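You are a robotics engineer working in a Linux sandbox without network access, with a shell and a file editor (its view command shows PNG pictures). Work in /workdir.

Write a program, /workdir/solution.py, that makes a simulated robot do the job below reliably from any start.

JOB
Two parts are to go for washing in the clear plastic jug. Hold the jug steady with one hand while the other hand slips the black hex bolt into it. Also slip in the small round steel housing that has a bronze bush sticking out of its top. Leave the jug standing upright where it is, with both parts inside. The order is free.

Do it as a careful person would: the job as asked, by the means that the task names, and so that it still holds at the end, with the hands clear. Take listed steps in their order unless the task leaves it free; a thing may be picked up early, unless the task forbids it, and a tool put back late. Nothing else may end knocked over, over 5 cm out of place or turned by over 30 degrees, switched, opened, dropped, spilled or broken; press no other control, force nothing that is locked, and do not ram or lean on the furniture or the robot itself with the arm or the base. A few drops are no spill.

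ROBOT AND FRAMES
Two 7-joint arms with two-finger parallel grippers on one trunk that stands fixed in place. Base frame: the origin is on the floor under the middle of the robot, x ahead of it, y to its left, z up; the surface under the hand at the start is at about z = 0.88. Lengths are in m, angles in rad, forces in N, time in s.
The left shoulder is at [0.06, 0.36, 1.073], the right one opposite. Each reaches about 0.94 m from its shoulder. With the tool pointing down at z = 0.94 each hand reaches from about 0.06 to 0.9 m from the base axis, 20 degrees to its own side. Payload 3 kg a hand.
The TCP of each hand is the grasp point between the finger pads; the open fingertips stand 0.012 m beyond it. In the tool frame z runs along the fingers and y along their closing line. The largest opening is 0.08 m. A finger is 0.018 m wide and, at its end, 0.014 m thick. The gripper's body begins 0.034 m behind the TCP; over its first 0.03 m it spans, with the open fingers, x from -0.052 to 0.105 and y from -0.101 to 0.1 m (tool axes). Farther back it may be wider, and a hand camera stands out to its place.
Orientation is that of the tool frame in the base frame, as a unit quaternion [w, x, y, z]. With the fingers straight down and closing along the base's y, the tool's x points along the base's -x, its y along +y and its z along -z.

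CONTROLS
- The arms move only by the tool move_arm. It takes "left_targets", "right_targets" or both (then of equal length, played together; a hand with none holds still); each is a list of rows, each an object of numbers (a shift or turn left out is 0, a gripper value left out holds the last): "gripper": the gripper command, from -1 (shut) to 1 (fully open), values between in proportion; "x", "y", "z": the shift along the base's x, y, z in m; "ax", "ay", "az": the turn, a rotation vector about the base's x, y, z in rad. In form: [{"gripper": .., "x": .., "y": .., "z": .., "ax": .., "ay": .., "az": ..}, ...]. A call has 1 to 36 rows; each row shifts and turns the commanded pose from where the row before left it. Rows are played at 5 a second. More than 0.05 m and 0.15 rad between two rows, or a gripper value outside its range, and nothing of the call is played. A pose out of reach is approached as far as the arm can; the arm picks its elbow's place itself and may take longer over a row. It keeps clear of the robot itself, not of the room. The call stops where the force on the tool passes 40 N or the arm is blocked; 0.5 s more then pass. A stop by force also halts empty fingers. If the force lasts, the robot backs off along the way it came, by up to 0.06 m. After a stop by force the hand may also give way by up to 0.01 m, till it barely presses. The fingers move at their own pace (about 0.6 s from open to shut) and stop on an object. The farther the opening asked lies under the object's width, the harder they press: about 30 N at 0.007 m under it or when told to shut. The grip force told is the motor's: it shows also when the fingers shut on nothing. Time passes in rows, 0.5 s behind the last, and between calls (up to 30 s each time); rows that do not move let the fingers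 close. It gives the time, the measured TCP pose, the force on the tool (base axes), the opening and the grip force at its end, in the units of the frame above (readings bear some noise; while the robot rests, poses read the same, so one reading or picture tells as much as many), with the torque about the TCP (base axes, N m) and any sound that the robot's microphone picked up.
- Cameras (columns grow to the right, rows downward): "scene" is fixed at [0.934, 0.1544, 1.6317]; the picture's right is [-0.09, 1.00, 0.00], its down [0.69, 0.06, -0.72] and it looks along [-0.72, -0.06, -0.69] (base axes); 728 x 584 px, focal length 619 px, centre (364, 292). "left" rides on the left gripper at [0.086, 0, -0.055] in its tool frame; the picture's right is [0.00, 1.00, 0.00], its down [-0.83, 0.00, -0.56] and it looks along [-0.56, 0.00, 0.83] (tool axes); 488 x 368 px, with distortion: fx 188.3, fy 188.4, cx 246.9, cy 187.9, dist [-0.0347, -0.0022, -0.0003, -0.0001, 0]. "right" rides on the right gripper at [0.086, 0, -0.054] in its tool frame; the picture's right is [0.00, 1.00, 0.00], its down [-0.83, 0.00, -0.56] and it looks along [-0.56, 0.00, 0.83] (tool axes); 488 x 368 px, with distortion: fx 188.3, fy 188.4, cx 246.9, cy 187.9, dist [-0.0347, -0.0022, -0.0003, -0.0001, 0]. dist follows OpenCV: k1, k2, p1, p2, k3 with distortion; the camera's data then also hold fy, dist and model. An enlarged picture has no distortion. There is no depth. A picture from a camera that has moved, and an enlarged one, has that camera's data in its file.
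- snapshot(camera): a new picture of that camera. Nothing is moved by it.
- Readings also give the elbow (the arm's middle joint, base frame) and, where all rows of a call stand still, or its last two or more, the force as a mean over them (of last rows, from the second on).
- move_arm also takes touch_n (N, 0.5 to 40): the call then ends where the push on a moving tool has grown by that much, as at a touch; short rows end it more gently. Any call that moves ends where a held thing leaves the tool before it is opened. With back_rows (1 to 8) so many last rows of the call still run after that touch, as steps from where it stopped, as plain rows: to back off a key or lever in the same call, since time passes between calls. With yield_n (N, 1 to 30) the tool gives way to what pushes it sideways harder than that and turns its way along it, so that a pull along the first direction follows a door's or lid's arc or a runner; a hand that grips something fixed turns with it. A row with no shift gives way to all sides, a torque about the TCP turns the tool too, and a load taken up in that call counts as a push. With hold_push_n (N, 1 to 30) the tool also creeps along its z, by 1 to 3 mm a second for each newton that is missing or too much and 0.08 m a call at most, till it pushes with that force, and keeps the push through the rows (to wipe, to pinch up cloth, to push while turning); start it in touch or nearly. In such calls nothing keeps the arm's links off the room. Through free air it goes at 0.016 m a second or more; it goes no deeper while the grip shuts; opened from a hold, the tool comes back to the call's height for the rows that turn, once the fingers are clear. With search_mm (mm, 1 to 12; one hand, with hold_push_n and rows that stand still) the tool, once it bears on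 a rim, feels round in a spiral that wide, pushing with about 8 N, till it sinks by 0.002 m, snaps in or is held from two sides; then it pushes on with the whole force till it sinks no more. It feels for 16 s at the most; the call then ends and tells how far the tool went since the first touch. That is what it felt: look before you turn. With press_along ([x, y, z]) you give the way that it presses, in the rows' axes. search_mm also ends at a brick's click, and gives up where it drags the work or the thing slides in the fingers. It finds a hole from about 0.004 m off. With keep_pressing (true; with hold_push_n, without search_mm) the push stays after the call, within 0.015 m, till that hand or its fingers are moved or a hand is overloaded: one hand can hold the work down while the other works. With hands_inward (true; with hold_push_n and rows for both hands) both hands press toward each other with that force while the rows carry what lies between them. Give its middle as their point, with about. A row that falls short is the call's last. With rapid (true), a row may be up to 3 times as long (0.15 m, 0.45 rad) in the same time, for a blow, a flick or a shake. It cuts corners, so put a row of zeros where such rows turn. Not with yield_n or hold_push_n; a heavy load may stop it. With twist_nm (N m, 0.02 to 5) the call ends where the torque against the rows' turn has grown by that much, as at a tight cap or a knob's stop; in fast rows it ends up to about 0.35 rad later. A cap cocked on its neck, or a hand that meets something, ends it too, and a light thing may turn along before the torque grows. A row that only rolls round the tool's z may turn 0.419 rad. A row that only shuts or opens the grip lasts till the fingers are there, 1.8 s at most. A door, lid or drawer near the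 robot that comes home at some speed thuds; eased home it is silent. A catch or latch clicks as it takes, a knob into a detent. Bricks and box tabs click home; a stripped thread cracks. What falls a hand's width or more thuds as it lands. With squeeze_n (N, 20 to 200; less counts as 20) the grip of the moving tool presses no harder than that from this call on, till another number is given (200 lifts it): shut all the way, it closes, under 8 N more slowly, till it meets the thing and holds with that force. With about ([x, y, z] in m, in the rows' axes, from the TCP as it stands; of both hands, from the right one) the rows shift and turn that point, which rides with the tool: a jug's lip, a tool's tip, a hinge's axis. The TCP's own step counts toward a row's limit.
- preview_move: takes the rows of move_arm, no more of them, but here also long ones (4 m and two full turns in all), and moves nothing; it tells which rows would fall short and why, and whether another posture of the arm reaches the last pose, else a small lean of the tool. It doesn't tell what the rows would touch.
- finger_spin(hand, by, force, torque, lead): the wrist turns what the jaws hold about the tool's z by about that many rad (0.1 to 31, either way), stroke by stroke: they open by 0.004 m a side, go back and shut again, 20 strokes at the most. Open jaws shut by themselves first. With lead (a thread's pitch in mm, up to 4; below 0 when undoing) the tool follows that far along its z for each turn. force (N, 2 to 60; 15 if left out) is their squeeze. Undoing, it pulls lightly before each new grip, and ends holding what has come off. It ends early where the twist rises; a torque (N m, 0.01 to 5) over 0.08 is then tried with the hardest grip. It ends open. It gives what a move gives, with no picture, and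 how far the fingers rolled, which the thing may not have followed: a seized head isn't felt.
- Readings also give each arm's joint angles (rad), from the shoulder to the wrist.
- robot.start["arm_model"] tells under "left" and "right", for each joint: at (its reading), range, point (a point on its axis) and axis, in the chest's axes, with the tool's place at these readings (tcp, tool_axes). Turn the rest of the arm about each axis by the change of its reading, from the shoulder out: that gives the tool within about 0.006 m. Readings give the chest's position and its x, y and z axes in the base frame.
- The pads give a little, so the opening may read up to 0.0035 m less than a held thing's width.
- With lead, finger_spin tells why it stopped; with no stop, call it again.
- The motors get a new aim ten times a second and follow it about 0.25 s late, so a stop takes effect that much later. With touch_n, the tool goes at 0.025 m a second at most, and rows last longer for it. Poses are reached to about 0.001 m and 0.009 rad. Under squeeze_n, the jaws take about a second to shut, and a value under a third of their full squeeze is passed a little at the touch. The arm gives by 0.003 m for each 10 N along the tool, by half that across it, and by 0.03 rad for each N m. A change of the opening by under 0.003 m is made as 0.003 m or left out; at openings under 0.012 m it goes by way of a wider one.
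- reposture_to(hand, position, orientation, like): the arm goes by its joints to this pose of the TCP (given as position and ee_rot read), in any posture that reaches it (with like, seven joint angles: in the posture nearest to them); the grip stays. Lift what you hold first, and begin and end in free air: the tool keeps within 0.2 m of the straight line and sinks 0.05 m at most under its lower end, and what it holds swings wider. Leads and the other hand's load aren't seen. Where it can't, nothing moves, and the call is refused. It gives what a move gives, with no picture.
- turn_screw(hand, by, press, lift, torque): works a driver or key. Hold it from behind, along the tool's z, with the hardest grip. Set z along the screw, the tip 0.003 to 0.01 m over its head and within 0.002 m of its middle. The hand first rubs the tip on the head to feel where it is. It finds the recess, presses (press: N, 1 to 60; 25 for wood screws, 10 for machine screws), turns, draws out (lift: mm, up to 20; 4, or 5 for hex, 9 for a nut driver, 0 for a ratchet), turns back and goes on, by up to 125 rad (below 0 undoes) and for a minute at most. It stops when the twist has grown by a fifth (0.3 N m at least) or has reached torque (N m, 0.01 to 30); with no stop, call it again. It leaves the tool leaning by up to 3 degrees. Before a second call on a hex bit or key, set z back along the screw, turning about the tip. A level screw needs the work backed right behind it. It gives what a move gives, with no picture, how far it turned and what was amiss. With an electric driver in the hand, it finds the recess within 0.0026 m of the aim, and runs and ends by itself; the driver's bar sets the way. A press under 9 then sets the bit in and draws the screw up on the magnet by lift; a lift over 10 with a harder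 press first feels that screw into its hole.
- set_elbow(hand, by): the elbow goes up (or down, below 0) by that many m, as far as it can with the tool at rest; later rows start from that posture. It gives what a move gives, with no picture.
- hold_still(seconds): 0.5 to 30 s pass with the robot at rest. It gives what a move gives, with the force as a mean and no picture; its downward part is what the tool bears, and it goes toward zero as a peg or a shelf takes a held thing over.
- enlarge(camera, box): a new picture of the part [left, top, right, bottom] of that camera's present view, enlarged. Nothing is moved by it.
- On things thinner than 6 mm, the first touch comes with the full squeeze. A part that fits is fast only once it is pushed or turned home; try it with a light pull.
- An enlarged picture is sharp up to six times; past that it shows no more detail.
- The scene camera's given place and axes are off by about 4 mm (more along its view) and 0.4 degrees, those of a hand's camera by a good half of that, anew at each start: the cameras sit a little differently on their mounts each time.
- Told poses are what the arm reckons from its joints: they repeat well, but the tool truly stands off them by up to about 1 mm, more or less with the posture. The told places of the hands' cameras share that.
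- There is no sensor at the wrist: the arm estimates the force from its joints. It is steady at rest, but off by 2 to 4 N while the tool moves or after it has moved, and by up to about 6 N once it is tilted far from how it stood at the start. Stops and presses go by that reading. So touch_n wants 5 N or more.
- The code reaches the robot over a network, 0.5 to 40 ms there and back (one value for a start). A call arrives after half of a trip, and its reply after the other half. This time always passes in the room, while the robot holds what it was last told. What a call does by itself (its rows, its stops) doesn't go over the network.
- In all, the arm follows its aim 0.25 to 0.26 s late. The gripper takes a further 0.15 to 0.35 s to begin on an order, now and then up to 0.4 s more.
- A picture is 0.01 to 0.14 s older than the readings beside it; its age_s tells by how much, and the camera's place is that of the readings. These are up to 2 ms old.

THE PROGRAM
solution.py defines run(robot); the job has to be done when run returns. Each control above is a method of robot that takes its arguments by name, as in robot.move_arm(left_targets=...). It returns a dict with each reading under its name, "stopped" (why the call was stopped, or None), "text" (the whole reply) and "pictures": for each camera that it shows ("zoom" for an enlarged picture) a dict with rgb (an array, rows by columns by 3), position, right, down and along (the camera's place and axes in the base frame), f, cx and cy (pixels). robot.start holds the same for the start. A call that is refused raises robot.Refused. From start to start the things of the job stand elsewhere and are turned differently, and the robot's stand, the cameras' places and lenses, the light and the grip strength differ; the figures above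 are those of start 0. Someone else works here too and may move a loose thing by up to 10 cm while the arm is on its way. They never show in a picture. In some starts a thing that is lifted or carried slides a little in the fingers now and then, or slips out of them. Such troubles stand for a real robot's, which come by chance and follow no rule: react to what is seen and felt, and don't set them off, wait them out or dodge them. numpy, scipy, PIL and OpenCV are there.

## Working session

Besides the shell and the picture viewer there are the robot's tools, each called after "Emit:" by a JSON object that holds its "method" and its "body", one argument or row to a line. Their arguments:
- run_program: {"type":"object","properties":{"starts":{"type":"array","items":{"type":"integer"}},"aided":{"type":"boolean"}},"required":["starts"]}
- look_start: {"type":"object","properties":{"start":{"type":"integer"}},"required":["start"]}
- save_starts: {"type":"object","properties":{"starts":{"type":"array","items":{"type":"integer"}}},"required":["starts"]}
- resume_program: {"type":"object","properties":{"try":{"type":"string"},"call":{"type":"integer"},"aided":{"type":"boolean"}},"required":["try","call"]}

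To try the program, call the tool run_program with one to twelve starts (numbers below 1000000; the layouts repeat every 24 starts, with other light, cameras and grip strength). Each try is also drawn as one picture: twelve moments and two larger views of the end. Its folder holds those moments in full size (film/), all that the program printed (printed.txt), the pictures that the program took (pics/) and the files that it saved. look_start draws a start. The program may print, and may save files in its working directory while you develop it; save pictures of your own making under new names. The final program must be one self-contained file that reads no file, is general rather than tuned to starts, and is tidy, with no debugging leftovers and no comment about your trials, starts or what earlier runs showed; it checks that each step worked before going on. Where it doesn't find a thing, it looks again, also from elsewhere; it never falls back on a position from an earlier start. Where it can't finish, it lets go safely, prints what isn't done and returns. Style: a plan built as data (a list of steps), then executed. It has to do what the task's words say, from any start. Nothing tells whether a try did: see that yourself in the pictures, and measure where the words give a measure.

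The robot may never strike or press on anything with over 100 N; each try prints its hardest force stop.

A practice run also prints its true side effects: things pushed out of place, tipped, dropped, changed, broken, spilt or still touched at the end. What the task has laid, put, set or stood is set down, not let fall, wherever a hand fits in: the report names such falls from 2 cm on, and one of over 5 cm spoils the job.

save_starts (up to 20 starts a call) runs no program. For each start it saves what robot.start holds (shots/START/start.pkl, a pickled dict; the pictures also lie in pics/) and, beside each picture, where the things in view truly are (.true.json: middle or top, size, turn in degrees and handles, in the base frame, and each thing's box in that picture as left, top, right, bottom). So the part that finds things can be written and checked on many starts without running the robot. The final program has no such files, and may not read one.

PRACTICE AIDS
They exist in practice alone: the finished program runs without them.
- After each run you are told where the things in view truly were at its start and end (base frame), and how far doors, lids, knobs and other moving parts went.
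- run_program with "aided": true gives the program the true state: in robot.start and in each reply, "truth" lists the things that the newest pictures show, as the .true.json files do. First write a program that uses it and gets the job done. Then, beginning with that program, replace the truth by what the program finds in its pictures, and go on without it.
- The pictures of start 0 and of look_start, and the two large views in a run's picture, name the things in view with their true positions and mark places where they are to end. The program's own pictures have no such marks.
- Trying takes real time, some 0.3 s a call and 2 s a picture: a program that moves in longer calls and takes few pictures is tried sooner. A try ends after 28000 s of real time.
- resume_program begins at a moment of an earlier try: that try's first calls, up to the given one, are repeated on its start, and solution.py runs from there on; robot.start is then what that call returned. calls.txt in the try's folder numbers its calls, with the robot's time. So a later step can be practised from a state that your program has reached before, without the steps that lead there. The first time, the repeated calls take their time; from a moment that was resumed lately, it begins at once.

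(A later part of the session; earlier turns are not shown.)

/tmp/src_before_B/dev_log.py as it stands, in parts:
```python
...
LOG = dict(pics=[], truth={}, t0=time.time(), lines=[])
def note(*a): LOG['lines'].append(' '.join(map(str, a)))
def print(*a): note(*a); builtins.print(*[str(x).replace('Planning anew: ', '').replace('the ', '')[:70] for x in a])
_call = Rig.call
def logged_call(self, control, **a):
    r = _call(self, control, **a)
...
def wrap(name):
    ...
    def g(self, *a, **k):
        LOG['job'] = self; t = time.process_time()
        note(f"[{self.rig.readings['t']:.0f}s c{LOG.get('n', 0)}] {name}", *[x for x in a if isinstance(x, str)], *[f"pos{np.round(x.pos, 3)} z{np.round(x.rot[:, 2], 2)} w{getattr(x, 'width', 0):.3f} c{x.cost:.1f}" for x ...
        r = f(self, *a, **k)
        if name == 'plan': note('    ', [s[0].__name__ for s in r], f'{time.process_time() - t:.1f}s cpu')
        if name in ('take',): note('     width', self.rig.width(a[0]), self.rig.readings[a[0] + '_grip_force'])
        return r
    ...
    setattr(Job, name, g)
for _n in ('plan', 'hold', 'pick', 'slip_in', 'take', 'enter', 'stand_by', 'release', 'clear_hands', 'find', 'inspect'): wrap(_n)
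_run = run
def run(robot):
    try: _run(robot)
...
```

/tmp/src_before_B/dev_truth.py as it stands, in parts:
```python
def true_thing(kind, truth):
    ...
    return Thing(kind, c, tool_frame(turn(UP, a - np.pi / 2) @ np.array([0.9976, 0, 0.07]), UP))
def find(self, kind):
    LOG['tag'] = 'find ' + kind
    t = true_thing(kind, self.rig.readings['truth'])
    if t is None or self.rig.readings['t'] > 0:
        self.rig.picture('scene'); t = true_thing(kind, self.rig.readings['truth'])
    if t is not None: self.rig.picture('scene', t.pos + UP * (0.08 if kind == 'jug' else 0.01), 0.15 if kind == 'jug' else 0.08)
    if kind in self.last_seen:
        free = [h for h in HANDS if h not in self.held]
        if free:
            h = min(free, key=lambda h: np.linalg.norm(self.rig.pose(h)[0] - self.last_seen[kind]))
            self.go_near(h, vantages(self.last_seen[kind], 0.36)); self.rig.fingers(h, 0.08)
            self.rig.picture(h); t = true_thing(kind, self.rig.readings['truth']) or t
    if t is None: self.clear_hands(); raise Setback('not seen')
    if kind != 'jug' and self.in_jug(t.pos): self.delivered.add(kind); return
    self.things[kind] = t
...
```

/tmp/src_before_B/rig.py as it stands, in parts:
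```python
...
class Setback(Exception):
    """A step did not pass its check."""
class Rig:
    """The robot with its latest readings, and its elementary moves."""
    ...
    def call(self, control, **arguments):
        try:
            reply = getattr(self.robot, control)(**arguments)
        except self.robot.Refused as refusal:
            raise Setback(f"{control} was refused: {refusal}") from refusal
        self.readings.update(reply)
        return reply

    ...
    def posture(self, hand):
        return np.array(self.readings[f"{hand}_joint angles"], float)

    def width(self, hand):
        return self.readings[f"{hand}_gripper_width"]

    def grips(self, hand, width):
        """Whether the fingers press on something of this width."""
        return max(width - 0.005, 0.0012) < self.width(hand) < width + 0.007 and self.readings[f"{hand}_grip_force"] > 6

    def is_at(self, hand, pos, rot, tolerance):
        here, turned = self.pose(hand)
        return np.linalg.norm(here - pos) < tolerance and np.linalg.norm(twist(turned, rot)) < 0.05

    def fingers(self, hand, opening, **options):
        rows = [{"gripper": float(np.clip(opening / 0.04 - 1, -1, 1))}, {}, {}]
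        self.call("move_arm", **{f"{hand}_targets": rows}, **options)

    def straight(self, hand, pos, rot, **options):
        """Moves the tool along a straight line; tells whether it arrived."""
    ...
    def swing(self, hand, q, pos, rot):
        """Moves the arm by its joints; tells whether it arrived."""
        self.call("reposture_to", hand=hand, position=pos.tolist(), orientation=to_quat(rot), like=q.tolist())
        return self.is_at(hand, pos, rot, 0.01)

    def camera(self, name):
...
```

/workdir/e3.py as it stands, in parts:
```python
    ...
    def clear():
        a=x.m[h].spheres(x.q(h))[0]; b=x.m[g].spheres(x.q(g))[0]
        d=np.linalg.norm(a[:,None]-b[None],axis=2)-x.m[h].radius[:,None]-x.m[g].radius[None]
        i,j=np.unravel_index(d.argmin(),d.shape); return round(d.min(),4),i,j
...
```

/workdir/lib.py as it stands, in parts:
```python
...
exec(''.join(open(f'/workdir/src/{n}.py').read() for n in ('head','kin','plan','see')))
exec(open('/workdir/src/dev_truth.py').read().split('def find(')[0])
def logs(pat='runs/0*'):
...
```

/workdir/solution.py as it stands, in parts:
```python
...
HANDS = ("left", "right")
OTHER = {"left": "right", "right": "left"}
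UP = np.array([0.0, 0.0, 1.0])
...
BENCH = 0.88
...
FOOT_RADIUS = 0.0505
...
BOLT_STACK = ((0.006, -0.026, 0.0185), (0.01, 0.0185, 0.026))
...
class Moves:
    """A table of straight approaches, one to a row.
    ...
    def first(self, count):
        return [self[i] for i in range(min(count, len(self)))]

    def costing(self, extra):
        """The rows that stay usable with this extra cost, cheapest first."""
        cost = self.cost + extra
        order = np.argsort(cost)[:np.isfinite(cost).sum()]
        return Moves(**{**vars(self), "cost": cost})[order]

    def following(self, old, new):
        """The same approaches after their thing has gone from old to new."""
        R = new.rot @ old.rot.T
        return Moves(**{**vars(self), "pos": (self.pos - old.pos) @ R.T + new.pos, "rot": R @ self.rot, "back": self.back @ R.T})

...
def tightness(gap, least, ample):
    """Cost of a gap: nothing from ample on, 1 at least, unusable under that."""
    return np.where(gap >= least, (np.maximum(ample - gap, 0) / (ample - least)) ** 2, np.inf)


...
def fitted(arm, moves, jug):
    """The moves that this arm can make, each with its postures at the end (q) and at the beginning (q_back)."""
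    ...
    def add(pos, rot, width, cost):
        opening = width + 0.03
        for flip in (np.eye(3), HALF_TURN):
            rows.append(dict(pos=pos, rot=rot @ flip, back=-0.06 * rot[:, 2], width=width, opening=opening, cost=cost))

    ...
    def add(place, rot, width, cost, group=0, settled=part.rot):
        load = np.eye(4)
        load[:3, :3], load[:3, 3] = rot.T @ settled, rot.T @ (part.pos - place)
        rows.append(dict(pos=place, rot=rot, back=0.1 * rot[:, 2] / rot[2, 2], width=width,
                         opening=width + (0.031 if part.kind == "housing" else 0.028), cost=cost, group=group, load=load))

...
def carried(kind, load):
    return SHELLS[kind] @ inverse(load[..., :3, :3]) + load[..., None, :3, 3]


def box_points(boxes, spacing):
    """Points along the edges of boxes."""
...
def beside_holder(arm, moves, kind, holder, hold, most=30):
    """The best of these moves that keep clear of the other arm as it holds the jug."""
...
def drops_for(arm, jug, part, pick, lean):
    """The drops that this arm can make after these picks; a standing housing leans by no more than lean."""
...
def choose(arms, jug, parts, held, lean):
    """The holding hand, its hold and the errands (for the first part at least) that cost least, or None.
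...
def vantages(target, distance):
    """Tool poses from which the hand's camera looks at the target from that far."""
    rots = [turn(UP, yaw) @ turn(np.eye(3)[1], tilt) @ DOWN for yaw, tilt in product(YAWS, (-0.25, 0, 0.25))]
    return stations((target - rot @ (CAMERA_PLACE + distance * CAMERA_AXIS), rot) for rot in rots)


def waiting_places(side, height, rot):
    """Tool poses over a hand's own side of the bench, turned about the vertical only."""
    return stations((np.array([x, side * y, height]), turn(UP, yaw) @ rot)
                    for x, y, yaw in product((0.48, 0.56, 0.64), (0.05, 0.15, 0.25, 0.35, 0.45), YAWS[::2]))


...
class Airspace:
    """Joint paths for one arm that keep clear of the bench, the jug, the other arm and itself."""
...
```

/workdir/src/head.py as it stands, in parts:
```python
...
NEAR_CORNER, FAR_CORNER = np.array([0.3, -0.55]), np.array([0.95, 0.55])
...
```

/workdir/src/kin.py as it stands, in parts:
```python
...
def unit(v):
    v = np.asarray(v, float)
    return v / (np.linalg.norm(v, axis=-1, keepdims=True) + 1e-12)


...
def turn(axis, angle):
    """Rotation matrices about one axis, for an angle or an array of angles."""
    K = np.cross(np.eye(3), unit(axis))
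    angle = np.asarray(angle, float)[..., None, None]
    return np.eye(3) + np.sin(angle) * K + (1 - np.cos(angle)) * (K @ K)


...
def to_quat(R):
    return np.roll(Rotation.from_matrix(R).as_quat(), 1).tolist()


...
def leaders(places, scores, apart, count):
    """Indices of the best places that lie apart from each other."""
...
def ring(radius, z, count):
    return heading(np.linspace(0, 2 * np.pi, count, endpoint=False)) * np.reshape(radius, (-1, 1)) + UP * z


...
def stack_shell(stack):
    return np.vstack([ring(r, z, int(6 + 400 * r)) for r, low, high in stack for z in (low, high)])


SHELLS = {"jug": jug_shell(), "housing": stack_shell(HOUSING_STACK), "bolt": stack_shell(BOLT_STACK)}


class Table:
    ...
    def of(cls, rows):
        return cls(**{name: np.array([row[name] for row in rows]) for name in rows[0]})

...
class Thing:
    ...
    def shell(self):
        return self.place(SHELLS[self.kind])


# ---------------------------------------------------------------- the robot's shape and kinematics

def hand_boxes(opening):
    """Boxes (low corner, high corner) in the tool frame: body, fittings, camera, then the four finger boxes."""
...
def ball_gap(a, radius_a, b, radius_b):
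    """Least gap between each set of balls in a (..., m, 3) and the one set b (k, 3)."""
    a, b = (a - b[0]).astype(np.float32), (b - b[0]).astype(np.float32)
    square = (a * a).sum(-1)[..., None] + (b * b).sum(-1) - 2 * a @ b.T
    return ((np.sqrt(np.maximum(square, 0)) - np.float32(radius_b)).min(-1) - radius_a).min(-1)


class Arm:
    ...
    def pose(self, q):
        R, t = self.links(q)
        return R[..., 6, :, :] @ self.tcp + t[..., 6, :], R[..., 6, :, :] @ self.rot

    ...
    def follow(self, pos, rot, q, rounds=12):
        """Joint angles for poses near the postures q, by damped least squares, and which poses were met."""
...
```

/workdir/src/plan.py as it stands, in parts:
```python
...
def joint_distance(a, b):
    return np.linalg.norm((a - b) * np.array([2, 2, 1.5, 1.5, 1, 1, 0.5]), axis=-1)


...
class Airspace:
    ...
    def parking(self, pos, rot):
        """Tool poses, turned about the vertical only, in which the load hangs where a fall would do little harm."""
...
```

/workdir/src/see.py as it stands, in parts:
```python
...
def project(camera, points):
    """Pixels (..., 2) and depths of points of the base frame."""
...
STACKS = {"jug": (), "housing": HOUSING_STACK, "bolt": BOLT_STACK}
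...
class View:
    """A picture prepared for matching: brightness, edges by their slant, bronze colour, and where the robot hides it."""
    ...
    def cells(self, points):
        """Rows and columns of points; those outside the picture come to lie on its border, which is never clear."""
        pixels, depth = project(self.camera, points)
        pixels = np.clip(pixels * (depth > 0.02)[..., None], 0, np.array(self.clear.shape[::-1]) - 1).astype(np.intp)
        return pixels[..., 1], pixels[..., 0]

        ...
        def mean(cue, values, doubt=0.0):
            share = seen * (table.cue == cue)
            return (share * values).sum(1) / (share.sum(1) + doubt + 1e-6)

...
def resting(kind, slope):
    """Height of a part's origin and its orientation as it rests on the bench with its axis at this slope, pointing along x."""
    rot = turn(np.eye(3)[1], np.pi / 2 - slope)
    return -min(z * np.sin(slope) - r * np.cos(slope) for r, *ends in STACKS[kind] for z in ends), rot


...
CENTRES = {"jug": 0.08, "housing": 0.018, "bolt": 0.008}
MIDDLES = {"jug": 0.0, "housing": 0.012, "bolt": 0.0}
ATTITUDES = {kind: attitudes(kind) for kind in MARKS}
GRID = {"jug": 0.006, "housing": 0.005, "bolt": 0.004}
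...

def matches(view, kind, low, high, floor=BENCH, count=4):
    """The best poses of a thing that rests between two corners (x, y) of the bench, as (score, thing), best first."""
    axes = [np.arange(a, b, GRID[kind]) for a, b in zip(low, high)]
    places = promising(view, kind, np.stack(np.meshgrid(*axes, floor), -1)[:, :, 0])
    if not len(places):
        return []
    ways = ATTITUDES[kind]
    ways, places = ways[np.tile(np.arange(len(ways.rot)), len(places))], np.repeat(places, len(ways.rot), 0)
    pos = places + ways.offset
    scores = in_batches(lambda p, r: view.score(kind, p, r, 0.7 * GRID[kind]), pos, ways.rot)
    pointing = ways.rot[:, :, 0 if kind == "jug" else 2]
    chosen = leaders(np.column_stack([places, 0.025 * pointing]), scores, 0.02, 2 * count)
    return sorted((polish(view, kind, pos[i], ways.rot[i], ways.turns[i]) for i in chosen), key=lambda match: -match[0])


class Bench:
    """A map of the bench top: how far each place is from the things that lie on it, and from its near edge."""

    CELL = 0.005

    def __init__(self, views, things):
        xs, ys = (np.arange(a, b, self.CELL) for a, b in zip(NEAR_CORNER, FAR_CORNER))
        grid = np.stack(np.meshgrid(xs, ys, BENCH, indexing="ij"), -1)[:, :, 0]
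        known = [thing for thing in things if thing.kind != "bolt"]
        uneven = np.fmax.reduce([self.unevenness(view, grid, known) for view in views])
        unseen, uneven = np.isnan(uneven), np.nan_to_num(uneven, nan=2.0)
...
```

View /tmp/z.png

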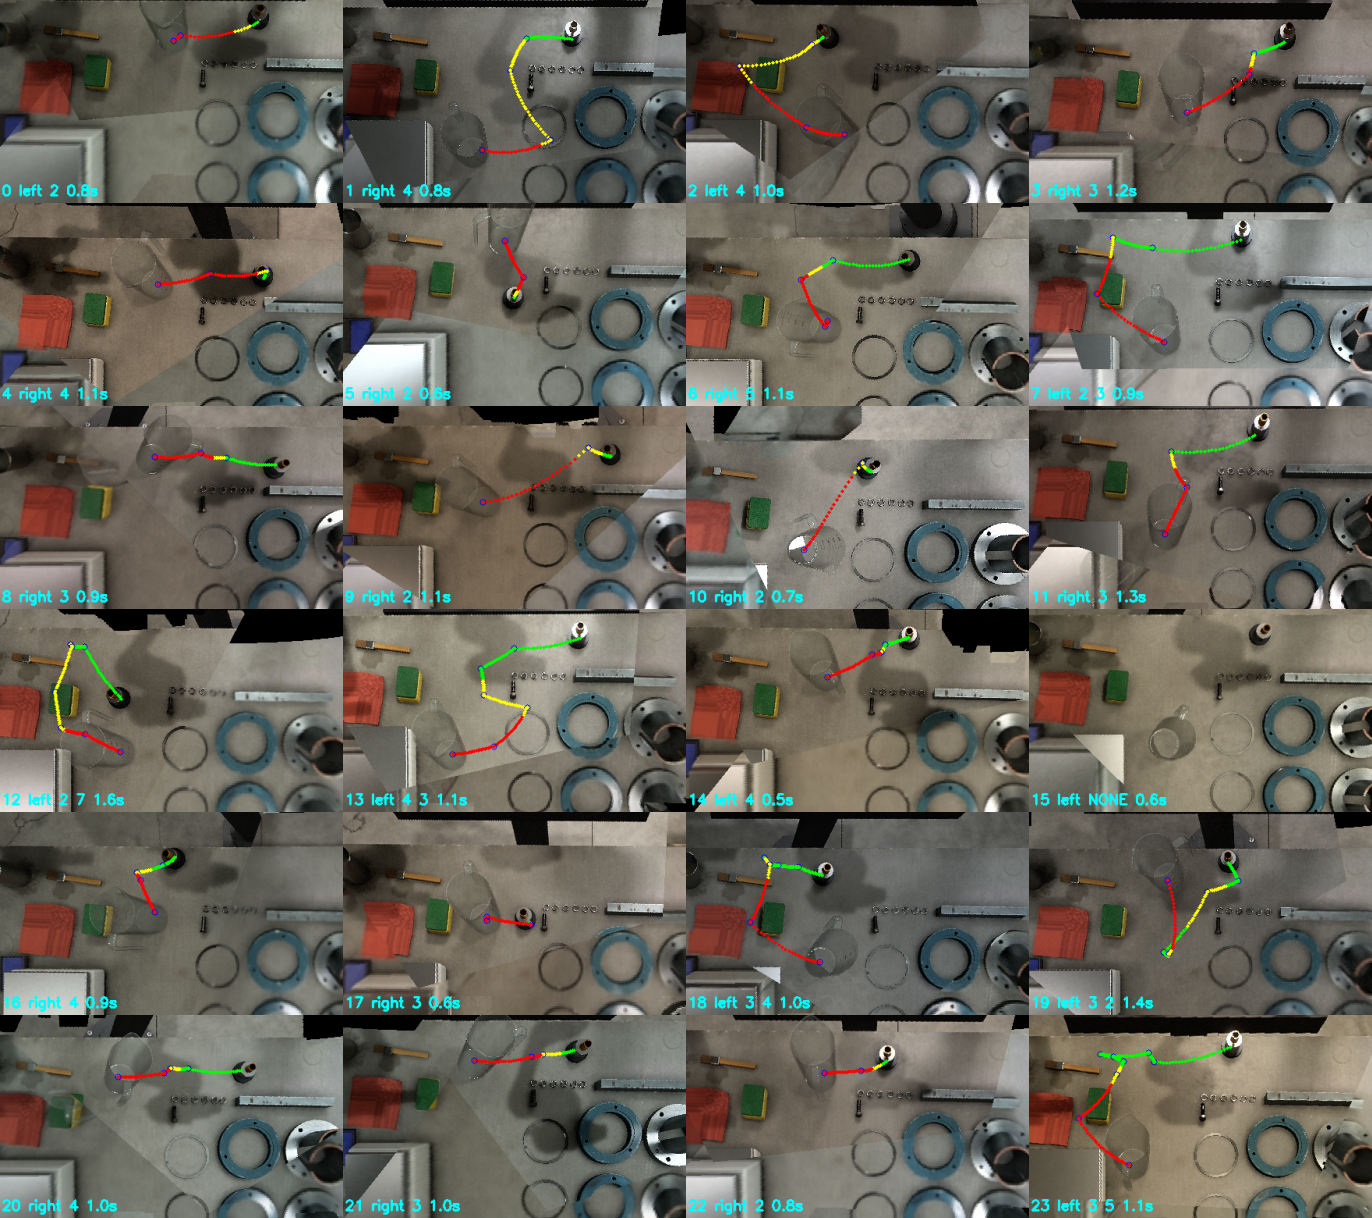

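```bash
cd /workdir && export OMP_NUM_THREADS=1 OPENBLAS_NUM_THREADS=1 && python3 - <<'E'
s=open('src/rig.py').read()
def rep(a,b):
    global s
    assert s.count(a)>=1,a
    s=s.replace(a,b)
rep('''        """Moves the arm by its joints; tells whether it arrived."""
        self.call("reposture_to", hand=hand, position=pos.tolist(), orientation=to_quat(rot), like=q.tolist())
        return self.is_at(hand, pos, rot, 0.01)
''','''        """Moves the arm by its joints, or along a straight line where that is refused; tells whether it arrived."""
        try:
            self.call("reposture_to", hand=hand, position=pos.tolist(), orientation=to_quat(rot), like=q.tolist())
        except Setback:
            self.straight(hand, pos, rot)
        return self.is_at(hand, pos, rot, 0.01)
''')
s+='''

# ---------------------------------------------------------------- finding things

CAMERAS = ("scene", *HANDS)
ZOOM_RADIUS = {"jug": 0.14, "housing": 0.08, "bolt": 0.08}
PART_GRAIN = 0.0008
BALL = unit([v for v in product((-1, 0, 1), repeat=3) if any(v)])

# Scores of a match: from FAIR on it counts where something else bears it out, from SURE on by itself.
FAIR = {"jug": 0.36, "housing": 0.48, "bolt": 0.48}
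SURE = {"jug": 0.52, "housing": 0.62, "bolt": 0.64}


class Eyes:
    """Looks through the robot's cameras. held tells what each hand has."""

    def __init__(self, rig, held):
        self.rig, self.held = rig, held
        self.refuted = []

    def robot_clouds(self, camera):
        """Clouds of points whose hulls cover the robot and its loads."""
        clouds = []
        for hand, arm in self.rig.arms.items():
            pos, rot = self.rig.pose(hand)
            balls = arm.balls(self.rig.posture(hand))[:arm.arm_balls - 3 * (camera == hand)]
            clouds += [centre + radius * BALL for centre, radius in zip(balls, arm.radius)]
            boxes = hand_boxes(self.rig.width(hand)) + np.array([[-0.003], [0.003]])
            clouds += [box_points([box], 0.02) @ rot.T + pos for box in (boxes[[0, 5, 6, 7, 8]] if camera == hand else boxes)]
            if hand in self.held and self.held[hand].kind != "jug":
                clouds.append(1.1 * carried(self.held[hand].kind, self.held[hand].move.load) @ rot.T + pos)
        return clouds

    def overview(self):
        return {camera: View(self.rig.picture(camera), self.robot_clouds(camera)) for camera in CAMERAS}

    def close_up(self, camera, kind, pos):
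        """An enlarged view of a thing's place, or None if that is out of the camera's sight."""
        target = pos * (1 - UP) + UP * (BENCH + CENTRES[kind])
        picture = self.rig.picture(camera, target, ZOOM_RADIUS[kind])
        if picture is None:
            return None
        scale = 1 if kind == "jug" else min(1, project(picture, target)[1] / picture["f"] / PART_GRAIN)
        picture = dict(picture, rgb=cv2.resize(picture["rgb"], None, fx=scale, fy=scale, interpolation=cv2.INTER_AREA),
                       **{name: scale * picture[name] for name in ("f", "cx", "cy")})
        return View(picture, self.robot_clouds(camera))

    def sighting(self, camera, kind, pos, reach=0.035):
        """The best match near a place in an enlarged picture, as (score, thing)."""
        return best_match(self.close_up(camera, kind, pos), kind, pos, reach)

    def confirm(self, kind, pos, cameras):
        """How strongly enlarged pictures bear out a thing near this place (from 1 on it counts as found), and its pose."""
        sightings = {camera: self.sighting(camera, kind, pos) for camera in cameras}
        sightings = {camera: match for camera, match in sightings.items() if match[0] > FAIR[kind]}
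        if not sightings:
            return 0, None
        _, thing = sightings[max(sightings, key=lambda camera: sightings[camera][0] - 0.2 * (camera == "scene"))]
        strength = sum(0.4 + 0.6 * (score - FAIR[kind]) / (SURE[kind] - FAIR[kind])
                       for score, other in sightings.values() if np.linalg.norm(other.pos - thing.pos) < 0.025)
        return strength - 0.4 * sum(old.kind == kind and np.linalg.norm(old.pos - thing.pos) < 0.015 for old in self.refuted), thing

    def search(self, kind, views, needed=1.0):
        """The thing, if the views suggest it somewhere on the bench and enlarged pictures bear that out; else None."""
        found = list(filter(None, (matches(view, kind, NEAR_CORNER, FAR_CORNER) for view in views.values())))
        if not found:
            return None
        places = np.array([thing.pos for own in found for _, thing in own])
        support = sum(np.max([max(score - 0.3, 0) * (np.linalg.norm(places - thing.pos, axis=1) < 0.025) for score, thing in own], 0)
                      for own in found)
        best = (needed, None)
        for place in places[leaders(places, support, 0.035, 4)]:
            cameras = [camera for camera, view in views.items() if view.clear[view.cells(place + UP * CENTRES[kind])]]
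            best = max(best, self.confirm(kind, place, cameras), key=lambda verdict: verdict[0])
            if best[0] > 2.2:
                break
        return best[1]

    def look_again(self, hand, known):
        """The pose of a known thing as the hand's camera shows it from close by; None if no camera shows it near its place."""
        score, seen = self.sighting(hand, known.kind, known.pos)
        if score > SURE[known.kind] or (score > FAIR[known.kind] and alike(seen, known, 0.012)):
            return seen
        for camera in ("scene", OTHER[hand]):
            score, seen = self.sighting(camera, known.kind, known.pos)
            if score > SURE[known.kind] and alike(seen, known, 0.015):
                return known
        self.refuted.append(known)
        return None
'''
open('src/rig.py','w').write(s)

s=open('src/see.py').read()
rep('''

class Bench:''','''

def best_match(view, kind, pos, reach):
    """The best match near a place as (score, thing), with the thing set on the bench; (0, None) if there is none."""
    found = matches(view, kind, pos[:2] - reach, pos[:2] + reach) if view else []
    if not found:
        return 0, None
    score, thing = found[0]
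    thing.pos[2] = BENCH + (resting(kind, np.arcsin(np.clip(thing.rot[2, 2], -1, 1)))[0] if STACKS[kind] else 0)
    return score, thing


def alike(a, b, tolerance):
    """Whether two poses of a thing are much the same; the bolt's ends may be mistaken for each other."""
    cosine = a.rot[:, 0] @ b.rot[:, 0] if a.kind == "jug" else a.rot[:, 2] @ b.rot[:, 2]
    return np.linalg.norm(a.pos - b.pos) < tolerance and (abs(cosine) if a.kind == "bolt" else cosine) > 0.98


def filled(before, after, jug):
    """Whether something has come into the lower part of the jug between two views from one place."""
    if not (before and after):
        return False
    points = jug.place(np.vstack([ring(r, z, int(4 + 2000 * r)) for r in np.arange(0.002, 0.046, 0.003) for z in (0.01, 0.025, 0.04)]))
    a, b = before.cells(points), after.cells(points)
    change = (after.bright[b] - before.bright[a])[before.clear[a] * after.clear[b] > 0]
    return len(change) > 200 and np.mean(np.abs(change - np.median(change)) > 0.3) > 0.01


class Bench:''')
rep("def matches(view, kind, low, high, floor=BENCH, count=4):","def matches(view, kind, low, high):")
rep("np.meshgrid(*axes, floor)","np.meshgrid(*axes, BENCH)")
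rep("0.02, 2 * count)","0.02, 8)")
open('src/see.py','w').write(s)
E
cat > src/job.py <<'E'


# ---------------------------------------------------------------- the job

PARTS = ("housing", "bolt")
TOUCH = 9.0
ROUNDS = 30
SURVEY = ((0.5, 0.1), (0.5, 0.32), (0.72, 0.18))


@dataclass
class Grip:
    """What a hand has, the approach by which it took it, and whether it still sits as it was taken."""
    kind: str
    move: Moves
    firm: bool = True


class Job:
    """What is known and done so far, the plan for the rest, and the actions that its steps name."""

    def __init__(self, robot):
        self.held = {}
        self.rig = Rig(robot)
        self.eyes = Eyes(self.rig, self.held)
        self.arms = self.rig.arms
        self.bench = None
        self.things = {}
        self.last_seen = {}
        self.delivered = set()
        self.dead_ends = 0
        self.undone = {}
        self.finished = False

    # ---- planning

    def plan(self):
        """The steps still to do, as a list of (action, arguments...)."""
        slipped = [hand for hand, grip in self.held.items() if not grip.firm]
        if slipped:
            return [(self.release, hand) for hand in slipped]
        wanted = [kind for kind in PARTS if kind not in self.delivered and kind not in self.undone]
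        if not wanted or "jug" in self.undone:
            return [(self.clear_hands,), (self.inspect,)]
        missing = [kind for kind in ["jug"] + wanted if kind not in self.things]
        if missing:
            return [(self.find, missing)]
        jug, parts = self.things["jug"], [self.things[kind] for kind in sorted(wanted, key=lambda kind: not self.hand_with(kind))]
        orders = [parts] if len(parts) == 1 or self.hand_with(parts[0].kind) else [parts, parts[::-1]]
        choice = next(filter(None, (choose(self.arms, jug, order, self.bench, self.held) for order in orders)), None)
        if choice is None:
            return [(self.clear_hands,), (self.start_over, wanted)]
        holder, hold, errands = choice
        carrier, steps = OTHER[holder], []
        holding = holder in self.held and self.held[holder].move is hold
        if not holding and self.hand_with("jug"):
            return [(self.make_room,)]
        for errand in errands:
            take = [] if self.hand_with(errand.kind) else [(self.pick, carrier, errand.pick, self.things[errand.kind])]
            if errand.early and take:
                steps += [(self.make_room,)] if holding else []
                steps += [(self.stand_by, holder, errand.pick), *take]
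                take, holding = [], False
            if not holding:
                steps += [(self.stand_by, carrier, hold, errand.pick if take else errand.drop), (self.hold, holder, hold, jug)]
                holding = True
            steps += [*take, (self.slip_in, carrier)]
        return steps

    def hand_with(self, kind):
        return next((hand for hand, grip in self.held.items() if grip.kind == kind), None)

    def forget(self, kind):
        if kind in self.things:
            self.last_seen[kind] = self.things.pop(kind).pos

    def start_over(self, wanted):
        self.dead_ends += 1
        if self.dead_ends > 2:
            self.undone.update({kind: "no way was found to reach it and the jug" for kind in wanted})
        for kind in ["jug"] + wanted:
            self.forget(kind)
        raise Setback("no way was found to hold the jug and reach a part")

    def mishap(self, hand, move, what):
        """A setback that makes this move and its like less welcome in later plans."""
        self.arms[hand].mishaps.append((move.pos, move.rot))
        return Setback(f"the {hand} hand {what}")

    # ---- looking

    def find(self, missing):
        """Looks for things from where the cameras are, then from over their last places, then from all over the bench."""
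        outlooks = [(self.rig.call, "hold_still", 0.5)]
        outlooks += [(self.look_over, self.last_seen[kind]) for kind in missing if kind in self.last_seen]
        outlooks += [(self.clear_hands,)]
        outlooks += [(self.look_over, np.array([x, side * y, BENCH])) for x, y in SURVEY for side in (1, -1)]
        for action, *arguments in outlooks:
            try:
                action(*arguments)
            except Setback:
                continue
            views = self.eyes.overview()
            for kind in list(missing):
                thing = self.eyes.search(kind, views)
                if thing:
                    missing.remove(kind)
                    self.note(thing)
            if not missing:
                break
        self.undone.update({kind: "it was not found" for kind in missing})
        if not self.bench and "jug" in self.things:
            self.bench = Bench(views.values(), self.things.values())

    def note(self, thing):
        jug = self.things.get("jug")
        if thing.kind != "jug" and jug and np.linalg.norm((thing.middle() - jug.pos)[:2]) < FOOT_RADIUS - 0.008:
            self.delivered.add(thing.kind)
        else:
            self.things[thing.kind] = thing

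    def look_over(self, place):
        """Takes the nearest free hand to where its camera sees this place."""
        free = [hand for hand in HANDS if hand not in self.held]
        if not free:
            raise Setback("no hand is free")
        hand = max(free, key=lambda hand: self.arms[hand].side * place[1])
        self.go_near(hand, vantages(place, 0.38))
        self.rig.fingers(hand, 0.08)

    def aim(self, hand, move, planned):
        """Looks at a thing from close by and shifts the move to where it is; a thing that has moved calls for a new plan."""
        kind = planned.kind
        seen = self.eyes.look_again(hand, self.things[kind])
        if seen is None:
            self.forget(kind)
            raise self.mishap(hand, move, f"does not see the {kind} in its place")
        self.things[kind] = seen
        if not alike(seen, planned, 0.02):
            raise Setback(f"the {kind} is not where it was")
        if kind == "bolt" and seen.rot[:, 2] @ planned.rot[:, 2] < 0:
            seen.rot = turn(UP, np.pi) @ seen.rot
        return move.following(planned, seen)

    # ---- moving

    def check_grips(self):
        """Notices a thing that is no longer between the fingers as it was taken."""
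        for hand, grip in self.held.items():
            if grip.firm and not self.rig.grips(hand, grip.move.width):
                grip.firm = False
                raise Setback(f"the {grip.kind} has slipped from the {hand} hand")

    def airspace(self, hand, other_q=None):
        grip, other, load = self.held.get(hand), OTHER[hand], None
        if grip:
            load = carried(grip.kind, grip.move.load)[::3]
            load = load if grip.firm else np.vstack([load, load - 0.03 * self.rig.pose(hand)[1][2]])
        other_q = self.rig.posture(other) if other_q is None else other_q
        return Airspace(self.arms[hand], self.arms[other], other_q, self.things.get("jug"), self.bench, load)

    def travel(self, hand, moves, ask_room=True):
        """Takes the hand through free air to the beginning of the first of these moves that can be reached; gives that move."""
        space = self.airspace(hand)
        for move in moves:
            path = space.path(self.rig.posture(hand), move.q_back)
            if path is None:
                continue
            legs = [q for a, b in zip([self.rig.posture(hand)] + path, path)
                    for q in np.linspace(a, b, int((np.abs(b - a) * (1, 1, 1, 1, 0.7, 0.7, 0.4)).max() / 0.6) + 2)[1:]]
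            for q in legs:
                arrived = self.rig.swing(hand, q, *self.arms[hand].pose(q))
                self.check_grips()
                if not arrived:
                    raise self.mishap(hand, move, "was stopped on its way")
            return move
        if not moves:
            raise Setback(f"the {hand} hand has no place to go to")
        if not ask_room:
            raise self.mishap(hand, moves[0], "has no free way")
        holding = self.hand_with("jug") == OTHER[hand]
        if holding:
            self.let_go()
        self.stand_by(OTHER[hand], moves[0], ask_room=False)
        if holding and hand in self.held:
            raise self.mishap(hand, moves[0], "could not get past the other")
        return self.travel(hand, moves, ask_room=False)

    def go_near(self, hand, places, theirs=None, mine=None, ask_room=True):
        """Goes to one of these places: a near one that is well clear of the other arm.

        theirs is the move that the other hand is about to make, mine the one that this hand is to make after that.
        """
        arm, other = self.arms[hand], self.arms[OTHER[hand]]
        places = fitted(arm, places, self.things.get("jug"))
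        if len(places):
            postures = np.array([self.rig.posture(OTHER[hand])] + ([theirs.q, theirs.q_back] if theirs else []))
            gap = np.min([ball_gap(places.balls[:, 0], arm.radius, balls, other.radius) for balls in other.balls(postures)], 0)
            cost = 4 * tightness(gap, 0.03, 0.2) + tightness(self.airspace(hand).gap(places.q), 0.02, 0.03)
            cost += 0.15 * joint_distance(places.q, self.rig.posture(hand))
            places = places.costing(cost + (0.2 * joint_distance(places.q, mine.q_back) if mine else 0))
        places = [places[i] for i in leaders(places.q, -places.cost, 0.5, 4)] if len(places) else []
        if theirs and mine and hand in self.held:
            onward = self.airspace(hand, theirs.q)
            while len(places) > 1 and onward.path(places[0].q, mine.q_back) is None:
                del places[0]
        self.travel(hand, places, ask_room)

    def stand_by(self, hand, theirs=None, mine=None, ask_room=True):
        """Leaves the room to the other hand."""
        places = self.airspace(hand).parking(*self.rig.pose(hand)) if hand in self.held else waiting_places(self.arms[hand].side)
        self.go_near(hand, places, theirs, mine, ask_room)

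    def leave(self, hand, move, share=1.0):
        """Backs out of an approach, by this share of its length."""
        if not self.rig.straight(hand, move.pos + share * move.back, move.rot):
            self.check_grips()
            self.rig.straight(hand, move.pos + share * move.back, move.rot)

    def take(self, hand, kind, move, squeeze):
        """Makes the approach gently, shuts the fingers and checks by their opening that they have the thing."""
        arrived = self.rig.straight(hand, move.pos, move.rot, touch_n=TOUCH)
        if arrived:
            self.rig.fingers(hand, 0, squeeze_n=squeeze)
            if self.rig.grips(hand, move.width):
                move.q = self.rig.posture(hand)
                self.held[hand] = Grip(kind, move)
                return
            self.rig.fingers(hand, move.opening)
        self.leave(hand, move)
        self.forget(kind)
        raise self.mishap(hand, move, f"missed the {kind}" if arrived else f"met something on its way to the {kind}")

    # ---- the steps

    def hold(self, hand, hold, planned):
        self.go_near(hand, vantages(planned.pos + UP * CENTRES["jug"], 0.3), mine=hold)
        self.rig.fingers(hand, 0.08)
        hold = self.aim(hand, hold, planned)
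        hold.q_back = self.arms[hand].follow(hold.pos + hold.back, hold.rot, hold.q_back)[0]
        self.travel(hand, [hold])
        self.rig.fingers(hand, hold.opening)
        hold = self.aim(hand, hold, self.things["jug"])
        self.rig.straight(hand, hold.pos + hold.back, hold.rot)
        self.take(hand, "jug", hold, 20)

    def pick(self, hand, pick, planned):
        self.travel(hand, [pick])
        self.rig.fingers(hand, 0.08)
        pick = self.aim(hand, pick, planned)
        self.rig.fingers(hand, pick.opening)
        self.rig.straight(hand, pick.pos + 0.55 * pick.back, pick.rot)
        aimed, pick = pick, self.aim(hand, pick, self.things[planned.kind])
        if np.linalg.norm(pick.pos - aimed.pos) > 0.003:
            self.rig.straight(hand, pick.pos + 0.55 * pick.back, pick.rot)
        self.take(hand, planned.kind, pick, 200)
        self.leave(hand, pick, 0.3)
        self.check_grips()

    def slip_in(self, hand):
        grip, arm, holder, jug = self.held[hand], self.arms[hand], OTHER[hand], self.things["jug"]
        if self.hand_with("jug") != holder:
            raise Setback("the jug has to be held again")
        ways = drops_for(arm, jug, self.things[grip.kind], Moves.of([vars(grip.move)]))
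        ways = beside_holder(arm, ways, grip.kind, self.arms[holder], self.held[holder].move)
        if len(ways):
            ways = ways.costing(0.1 * joint_distance(ways.q_back, self.rig.posture(hand)))
        drop = self.travel(hand, ways.first(3))
        before = {camera: self.eyes.close_up(camera, "jug", jug.pos) for camera in (hand, "scene")}
        score, seen = best_match(before[hand], "jug", jug.pos, 0.015)
        if score > FAIR["jug"] and alike(seen, jug, 0.012):
            drop, self.things["jug"] = drop.following(jug, seen), seen
        ready = self.rig.straight(hand, drop.pos, drop.rot, touch_n=TOUCH) and self.rig.grips(holder, self.held[holder].move.width)
        if ready:
            self.rig.fingers(hand, drop.opening)
        elif self.rig.width(hand) > 0.004:
            self.leave(hand, drop)
            self.check_grips()
            raise self.mishap(hand, drop, "met something on its way into the jug")
        del self.held[hand]
        self.forget(grip.kind)
        self.leave(hand, drop)
        inside = any(filled(view, self.eyes.close_up(camera, "jug", jug.pos), jug) for camera, view in before.items())
        stray = None if inside else self.eyes.search(grip.kind, self.eyes.overview(), needed=2.0 if ready else 1.2)
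        if stray:
            self.note(stray)
            raise Setback(f"the {grip.kind} was not seen to land in the jug")
        self.delivered.add(grip.kind)
        self.check_grips()

    def let_go(self):
        hand = self.hand_with("jug")
        if hand:
            hold = self.held.pop(hand).move
            self.rig.fingers(hand, hold.opening)
            self.leave(hand, hold)

    def release(self, hand):
        """Frees a hand. A part that is still between the fingers is set down where it was taken from."""
        grip = self.held[hand]
        grip.firm, pick = False, grip.move
        self.rig.call("hold_still", 2)
        self.forget(grip.kind)
        if grip.kind == "jug":
            self.let_go()
            return
        if self.rig.width(hand) > 0.004:
            if np.linalg.norm(np.cross(self.rig.pose(hand)[0] - pick.pos, unit(pick.back))) > 0.01:
                self.travel(hand, [pick])
            self.rig.straight(hand, pick.pos, pick.rot, touch_n=TOUCH)
            self.rig.fingers(hand, pick.opening)
        del self.held[hand]
        pos, rot = self.rig.pose(hand)
        self.last_seen[grip.kind] = pos * (1 - UP) + UP * BENCH
        if pos[2] < BENCH + 0.1:
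            self.rig.straight(hand, pos + rot[:, 2] * (BENCH + 0.12 - pos[2]) / rot[2, 2], rot)
        self.rig.fingers(hand, 0.08)

    def make_room(self):
        """Takes the other hand away from the jug, and then lets go of it."""
        holder = self.hand_with("jug")
        if holder:
            try:
                self.stand_by(OTHER[holder], ask_room=False)
            finally:
                self.let_go()

    def clear_hands(self):
        for hand, grip in list(self.held.items()):
            if grip.kind != "jug":
                self.release(hand)
        holder = self.hand_with("jug")
        self.make_room()
        for hand in [holder] if holder else HANDS:
            self.stand_by(hand)

    def inspect(self):
        """Checks that the jug stands upright in its place now that the hands are off it."""
        jug = self.things.get("jug")
        if jug and not any(self.eyes.sighting(camera, "jug", jug.pos)[0] > FAIR["jug"] for camera in CAMERAS):
            self.undone["jug"] = "it was not seen upright in its place at the end"
        self.finished = True

    def give_up(self):
        """Sets down what is held and takes the hands away, as far as that can be done."""
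        for _ in range(3):
            try:
                return self.clear_hands()
            except Setback as setback:
                print(f"While letting go: {setback}.")

    def report(self):
        for kind in PARTS:
            if kind in self.delivered:
                print(f"The {kind} is in the jug.")
            else:
                print(f"Not done: the {kind} has not been put into the jug; {self.undone.get(kind, 'the job was broken off')}.")
        if "jug" in self.undone:
            print(f"Something is amiss with the jug: {self.undone['jug']}.")


def run(robot):
    job = Job(robot)
    for _ in range(ROUNDS):
        try:
            for action, *arguments in job.plan():
                action(*arguments)
        except Setback as setback:
            print(f"Planning anew: {setback}.")
        if job.finished:
            break
    else:
        job.give_up()
    job.report()
E
python3 - <<'E'
s=open('/workdir/src/job.py').read()
s=s.replace('(self.rig.call, "hold_still", 0.5)','(self.rig.wait, 0.5)').replace('self.rig.call("hold_still", 2)','self.rig.wait(2)')
open('/workdir/src/job.py','w').write(s)
s=open('/workdir/src/rig.py').read()
s=s.replace('    def fingers(self','    def wait(self, seconds):\n        self.call("hold_still", seconds=seconds)\n\n    def fingers(self')
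open('/workdir/src/rig.py','w').write(s)
s=open('/workdir/src/kin.py').read()
s=s.replace("        return self.place(SHELLS[self.kind])\n","        return self.place(SHELLS[self.kind])\n\n    def middle(self):\n        return self.place(UP * MIDDLES[self.kind])\n")
s=s.replace('"bolt": stack_shell(BOLT_STACK)}\n','"bolt": stack_shell(BOLT_STACK)}\nMIDDLES = {"jug": 0.0, "housing": 0.012, "bolt": 0.0}\n')
open('/workdir/src/kin.py','w').write(s)
s=open('/workdir/src/see.py').read().replace('MIDDLES = {"jug": 0.0, "housing": 0.012, "bolt": 0.0}\n',''); open('/workdir/src/see.py','w').write(s)
s=open('/workdir/src/dev_truth.py').read().split('def find(')[0]; open('/workdir/src/dev_truth.py','w').write(s)
s=open('/workdir/src/dev_log.py').read()
s=s.replace("('plan', 'hold', 'pick', 'slip_in', 'take', 'enter', 'stand_by',","('plan', 'hold', 'pick', 'slip_in', 'take', 'look_over', 'stand_by',")
s=s.replace("*[x for x in a if isinstance(x, str)]","*[x for x in a if isinstance(x, (str, list))]")
s=s.replace("def print(*a): note(*a); builtins.print(*[str(x).replace('Planning anew: ', '').replace('the ', '')[:70] for x in a])","def print(*a):\n    note(*a)\n    if 'is in the jug' not in a[0]: builtins.print(*[str(x).replace('Planning anew: ', '').replace('the ', '')[:70] for x in a])")
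s=s.replace("_run = run\n",'''_close_up, _best_match, _confirm, _filled = Eyes.close_up, best_match, Eyes.confirm, filled
def close_up(self, camera, kind, pos):
    LOG['tag'], LOG['cam'] = 'close ' + kind, camera
    return _close_up(self, camera, kind, pos)
def best_match(view, kind, pos, reach):
    score, thing = _best_match(view, kind, pos, reach)
    if thing:
        t = true_thing(kind, LOG['job'].rig.readings.get('truth')); ax = 0 if kind == 'jug' else 2
        e = f"err {1000 * np.linalg.norm((t.pos - thing.pos)[:2]):.0f} {np.degrees(np.arccos(np.clip(t.rot[:, ax] @ thing.rot[:, ax], -1, 1))):.0f} off {1000 * np.linalg.norm((t.pos - pos)[:2]):.0f}" if t else 'err - - off -'
        note(f"      see {kind} {LOG['cam'] if reach > 0.02 else 'drop'} d{np.linalg.norm(view.camera['position'] - thing.pos):.2f} {score:.2f} {e} at {np.round(thing.pos, 3)} {np.round(thing.rot[:, ax], 2)} c{LOG['n']}")
    return score, thing
def confirm(self, kind, pos, cameras):
    r = _confirm(self, kind, pos, cameras); note(f'     confirm {kind} {r[0]:.2f}'); return r
def filled(*a):
    r = _filled(*a); note('     filled', r); return r
Eyes.close_up, Eyes.confirm = close_up, confirm
_run = run
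''')
open('/workdir/src/dev_log.py','w').write(s)
E
sed -i 's/case $1 in truth).*/case $1 in log) F="$F dev_truth.py dev_log.py";; esac/' mk.sh; ./mk.sh log; python3 -m pyflakes solution.py 2>/dev/null | head
```

```text
1770 ../solution.py
```

Emit:
{"method": "run_program", "body": {
  "starts": [24,25],
  "aided": true
}}

```text
start 24: the program ran to its end; ended at 111 s after 67 calls; force stops 0; side effects: none; picture: runs/014_start24/film.png
truly, at the start (base frame, m): measuring jug middle [0.415, 0.005, 0.952], turned -174.0 degrees; hex bolt middle [0.562, 0.102, 0.888], turned 89.0 degrees; bush housing middle [0.371, 0.277, 0.895], turned -12.0 degrees; long shaft key middle [0.524, 0.448, 0.893], turned 89.0 degrees; scouring sponge middle [0.55, -0.225, 0.896]; flanged taper bushing middle [0.678, 0.55, 0.919], turned 90.0 degrees; back-up plate middle [0.672, 0.339, 0.887], turned 90.0 degrees; left bronze bush middle [0.371, 0.277, 0.913], slid to 0.0 (shut 0.0, open 0.016); lock washer middle [0.517, 0.262, 0.883], turned 147.0 degrees; lock washer middle [0.517, 0.234, 0.883], turned 178.0 degrees; lock washer middle [0.514, 0.203, 0.883], turned -142.0 degrees; oil brush middle [0.42, -0.312, 0.884], turned -98.0 degrees; red shop rag middle [0.582, -0.397, 0.883], its own corners [[0.654, -0.486, 0.883], [0.67, -0.329, 0.883], [0.514, -0.311, 0.886], [0.498, -0.467, 0.883]], 100% lying open; lock washer middle [0.514, 0.169, 0.883], turned 75.0 degrees
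truly, at the end (base frame, m): measuring jug middle [0.415, 0.006, 0.952], turned -176.0 degrees; hex bolt middle [0.427, 0.001, 0.936], turned 75.0 degrees; bush housing middle [0.43, 0.007, 0.899], turned -44.0 degrees; scouring sponge middle [0.55, -0.225, 0.896]; lock washer middle [0.517, 0.262, 0.883], turned 147.0 degrees; lock washer middle [0.517, 0.234, 0.883], turned 178.0 degrees; lock washer middle [0.514, 0.203, 0.883], turned -142.0 degrees; lock washer middle [0.514, 0.169, 0.883], turned 75.0 degrees; lock washer middle [0.514, 0.137, 0.883], turned 22.0 degrees; left bronze bush middle [0.43, 0.007, 0.917], slid to 0.0 (shut 0.0, open 0.016); lock washer middle [0.512, 0.107, 0.883], turned -35.0 degrees; long shaft key middle [0.524, 0.448, 0.893], turned 89.0 degrees; back-up plate middle [0.672, 0.339, 0.887], turned 90.0 degrees; oil brush middle [0.42, -0.312, 0.884], turned -98.0 degrees; retaining ring middle [0.696, 0.146, 0.881], turned 90.0 degrees; red shop rag middle [0.582, -0.397, 0.883], its own corners [[0.654, -0.486, 0.883], [0.67, -0.329, 0.883], [0.514, -0.311, 0.886], [0.498, -0.467, 0.883]], 100% lying open
truly, parts that move: left bronze bush slides from 0 (shut) to 16 (open) mm: 0 at the start, 0 to 0 on the way, 0 at the end
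cpu 39 real 162 finished True

start 25: the program ran to its end; ended at 131 s after 88 calls; force stops 0; side effects: none; picture: runs/014_start25/film.png
truly, at the start (base frame, m): measuring jug middle [0.767, -0.138, 0.952], turned -160.0 degrees; hex bolt middle [0.562, 0.052, 0.888], turned 89.0 degrees; bush housing middle [0.408, 0.183, 0.895], turned 135.0 degrees; left bronze bush middle [0.408, 0.183, 0.913], slid to 0.0 (shut 0.0, open 0.016); lock washer middle [0.517, 0.183, 0.883], turned 178.0 degrees; lock washer middle [0.515, 0.153, 0.883], turned -142.0 degrees; lock washer middle [0.517, 0.211, 0.883], turned 147.0 degrees; lock washer middle [0.514, 0.119, 0.883], turned 75.0 degrees; scouring sponge middle [0.55, -0.275, 0.896]; lock washer middle [0.514, 0.087, 0.883], turned 22.0 degrees; lock washer middle [0.512, 0.057, 0.883], turned -35.0 degrees
truly, at the end (base frame, m): measuring jug middle [0.767, -0.137, 0.952], turned -160.0 degrees; hex bolt middle [0.805, -0.111, 0.898], turned 48.0 degrees; bush housing middle [0.781, -0.137, 0.899], turned -136.0 degrees; scouring sponge middle [0.55, -0.275, 0.896]; retaining ring middle [0.696, 0.096, 0.881], turned 90.0 degrees; red shop rag middle [0.582, -0.447, 0.883], its own corners [[0.654, -0.536, 0.883], [0.67, -0.379, 0.883], [0.514, -0.362, 0.886], [0.498, -0.518, 0.883]], 100% lying open; lock washer middle [0.512, 0.057, 0.883], turned -35.0 degrees; lock washer middle [0.514, 0.087, 0.883], turned 22.0 degrees; oil brush middle [0.42, -0.362, 0.884], turned -98.0 degrees; lock washer middle [0.514, 0.119, 0.883], turned 75.0 degrees; lock washer middle [0.515, 0.153, 0.883], turned -142.0 degrees; left bronze bush middle [0.781, -0.137, 0.917], slid to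 0.0 (shut 0.0, open 0.016); lock washer middle [0.517, 0.183, 0.883], turned 178.0 degrees; oil pot middle [0.41, -0.54, 0.917], turned 90.0 degrees; lock washer middle [0.517, 0.211, 0.883], turned 147.0 degrees; back-up plate middle [0.672, 0.289, 0.887], turned 90.0 degrees
truly, parts that move: left bronze bush slides from 0 (shut) to 16 (open) mm: 0 at the start, 0 to 0 on the way, 0 at the end; scale tare key slides from 0 (shut) to 2 (open) mm: -0 at the start, -0 to -0 on the way, -0 at the end; scale power key slides from 0 (shut) to 2 (open) mm: -0 at the start, -0 to -0 on the way, -0 at the end
cpu 45 real 201 finished True
```

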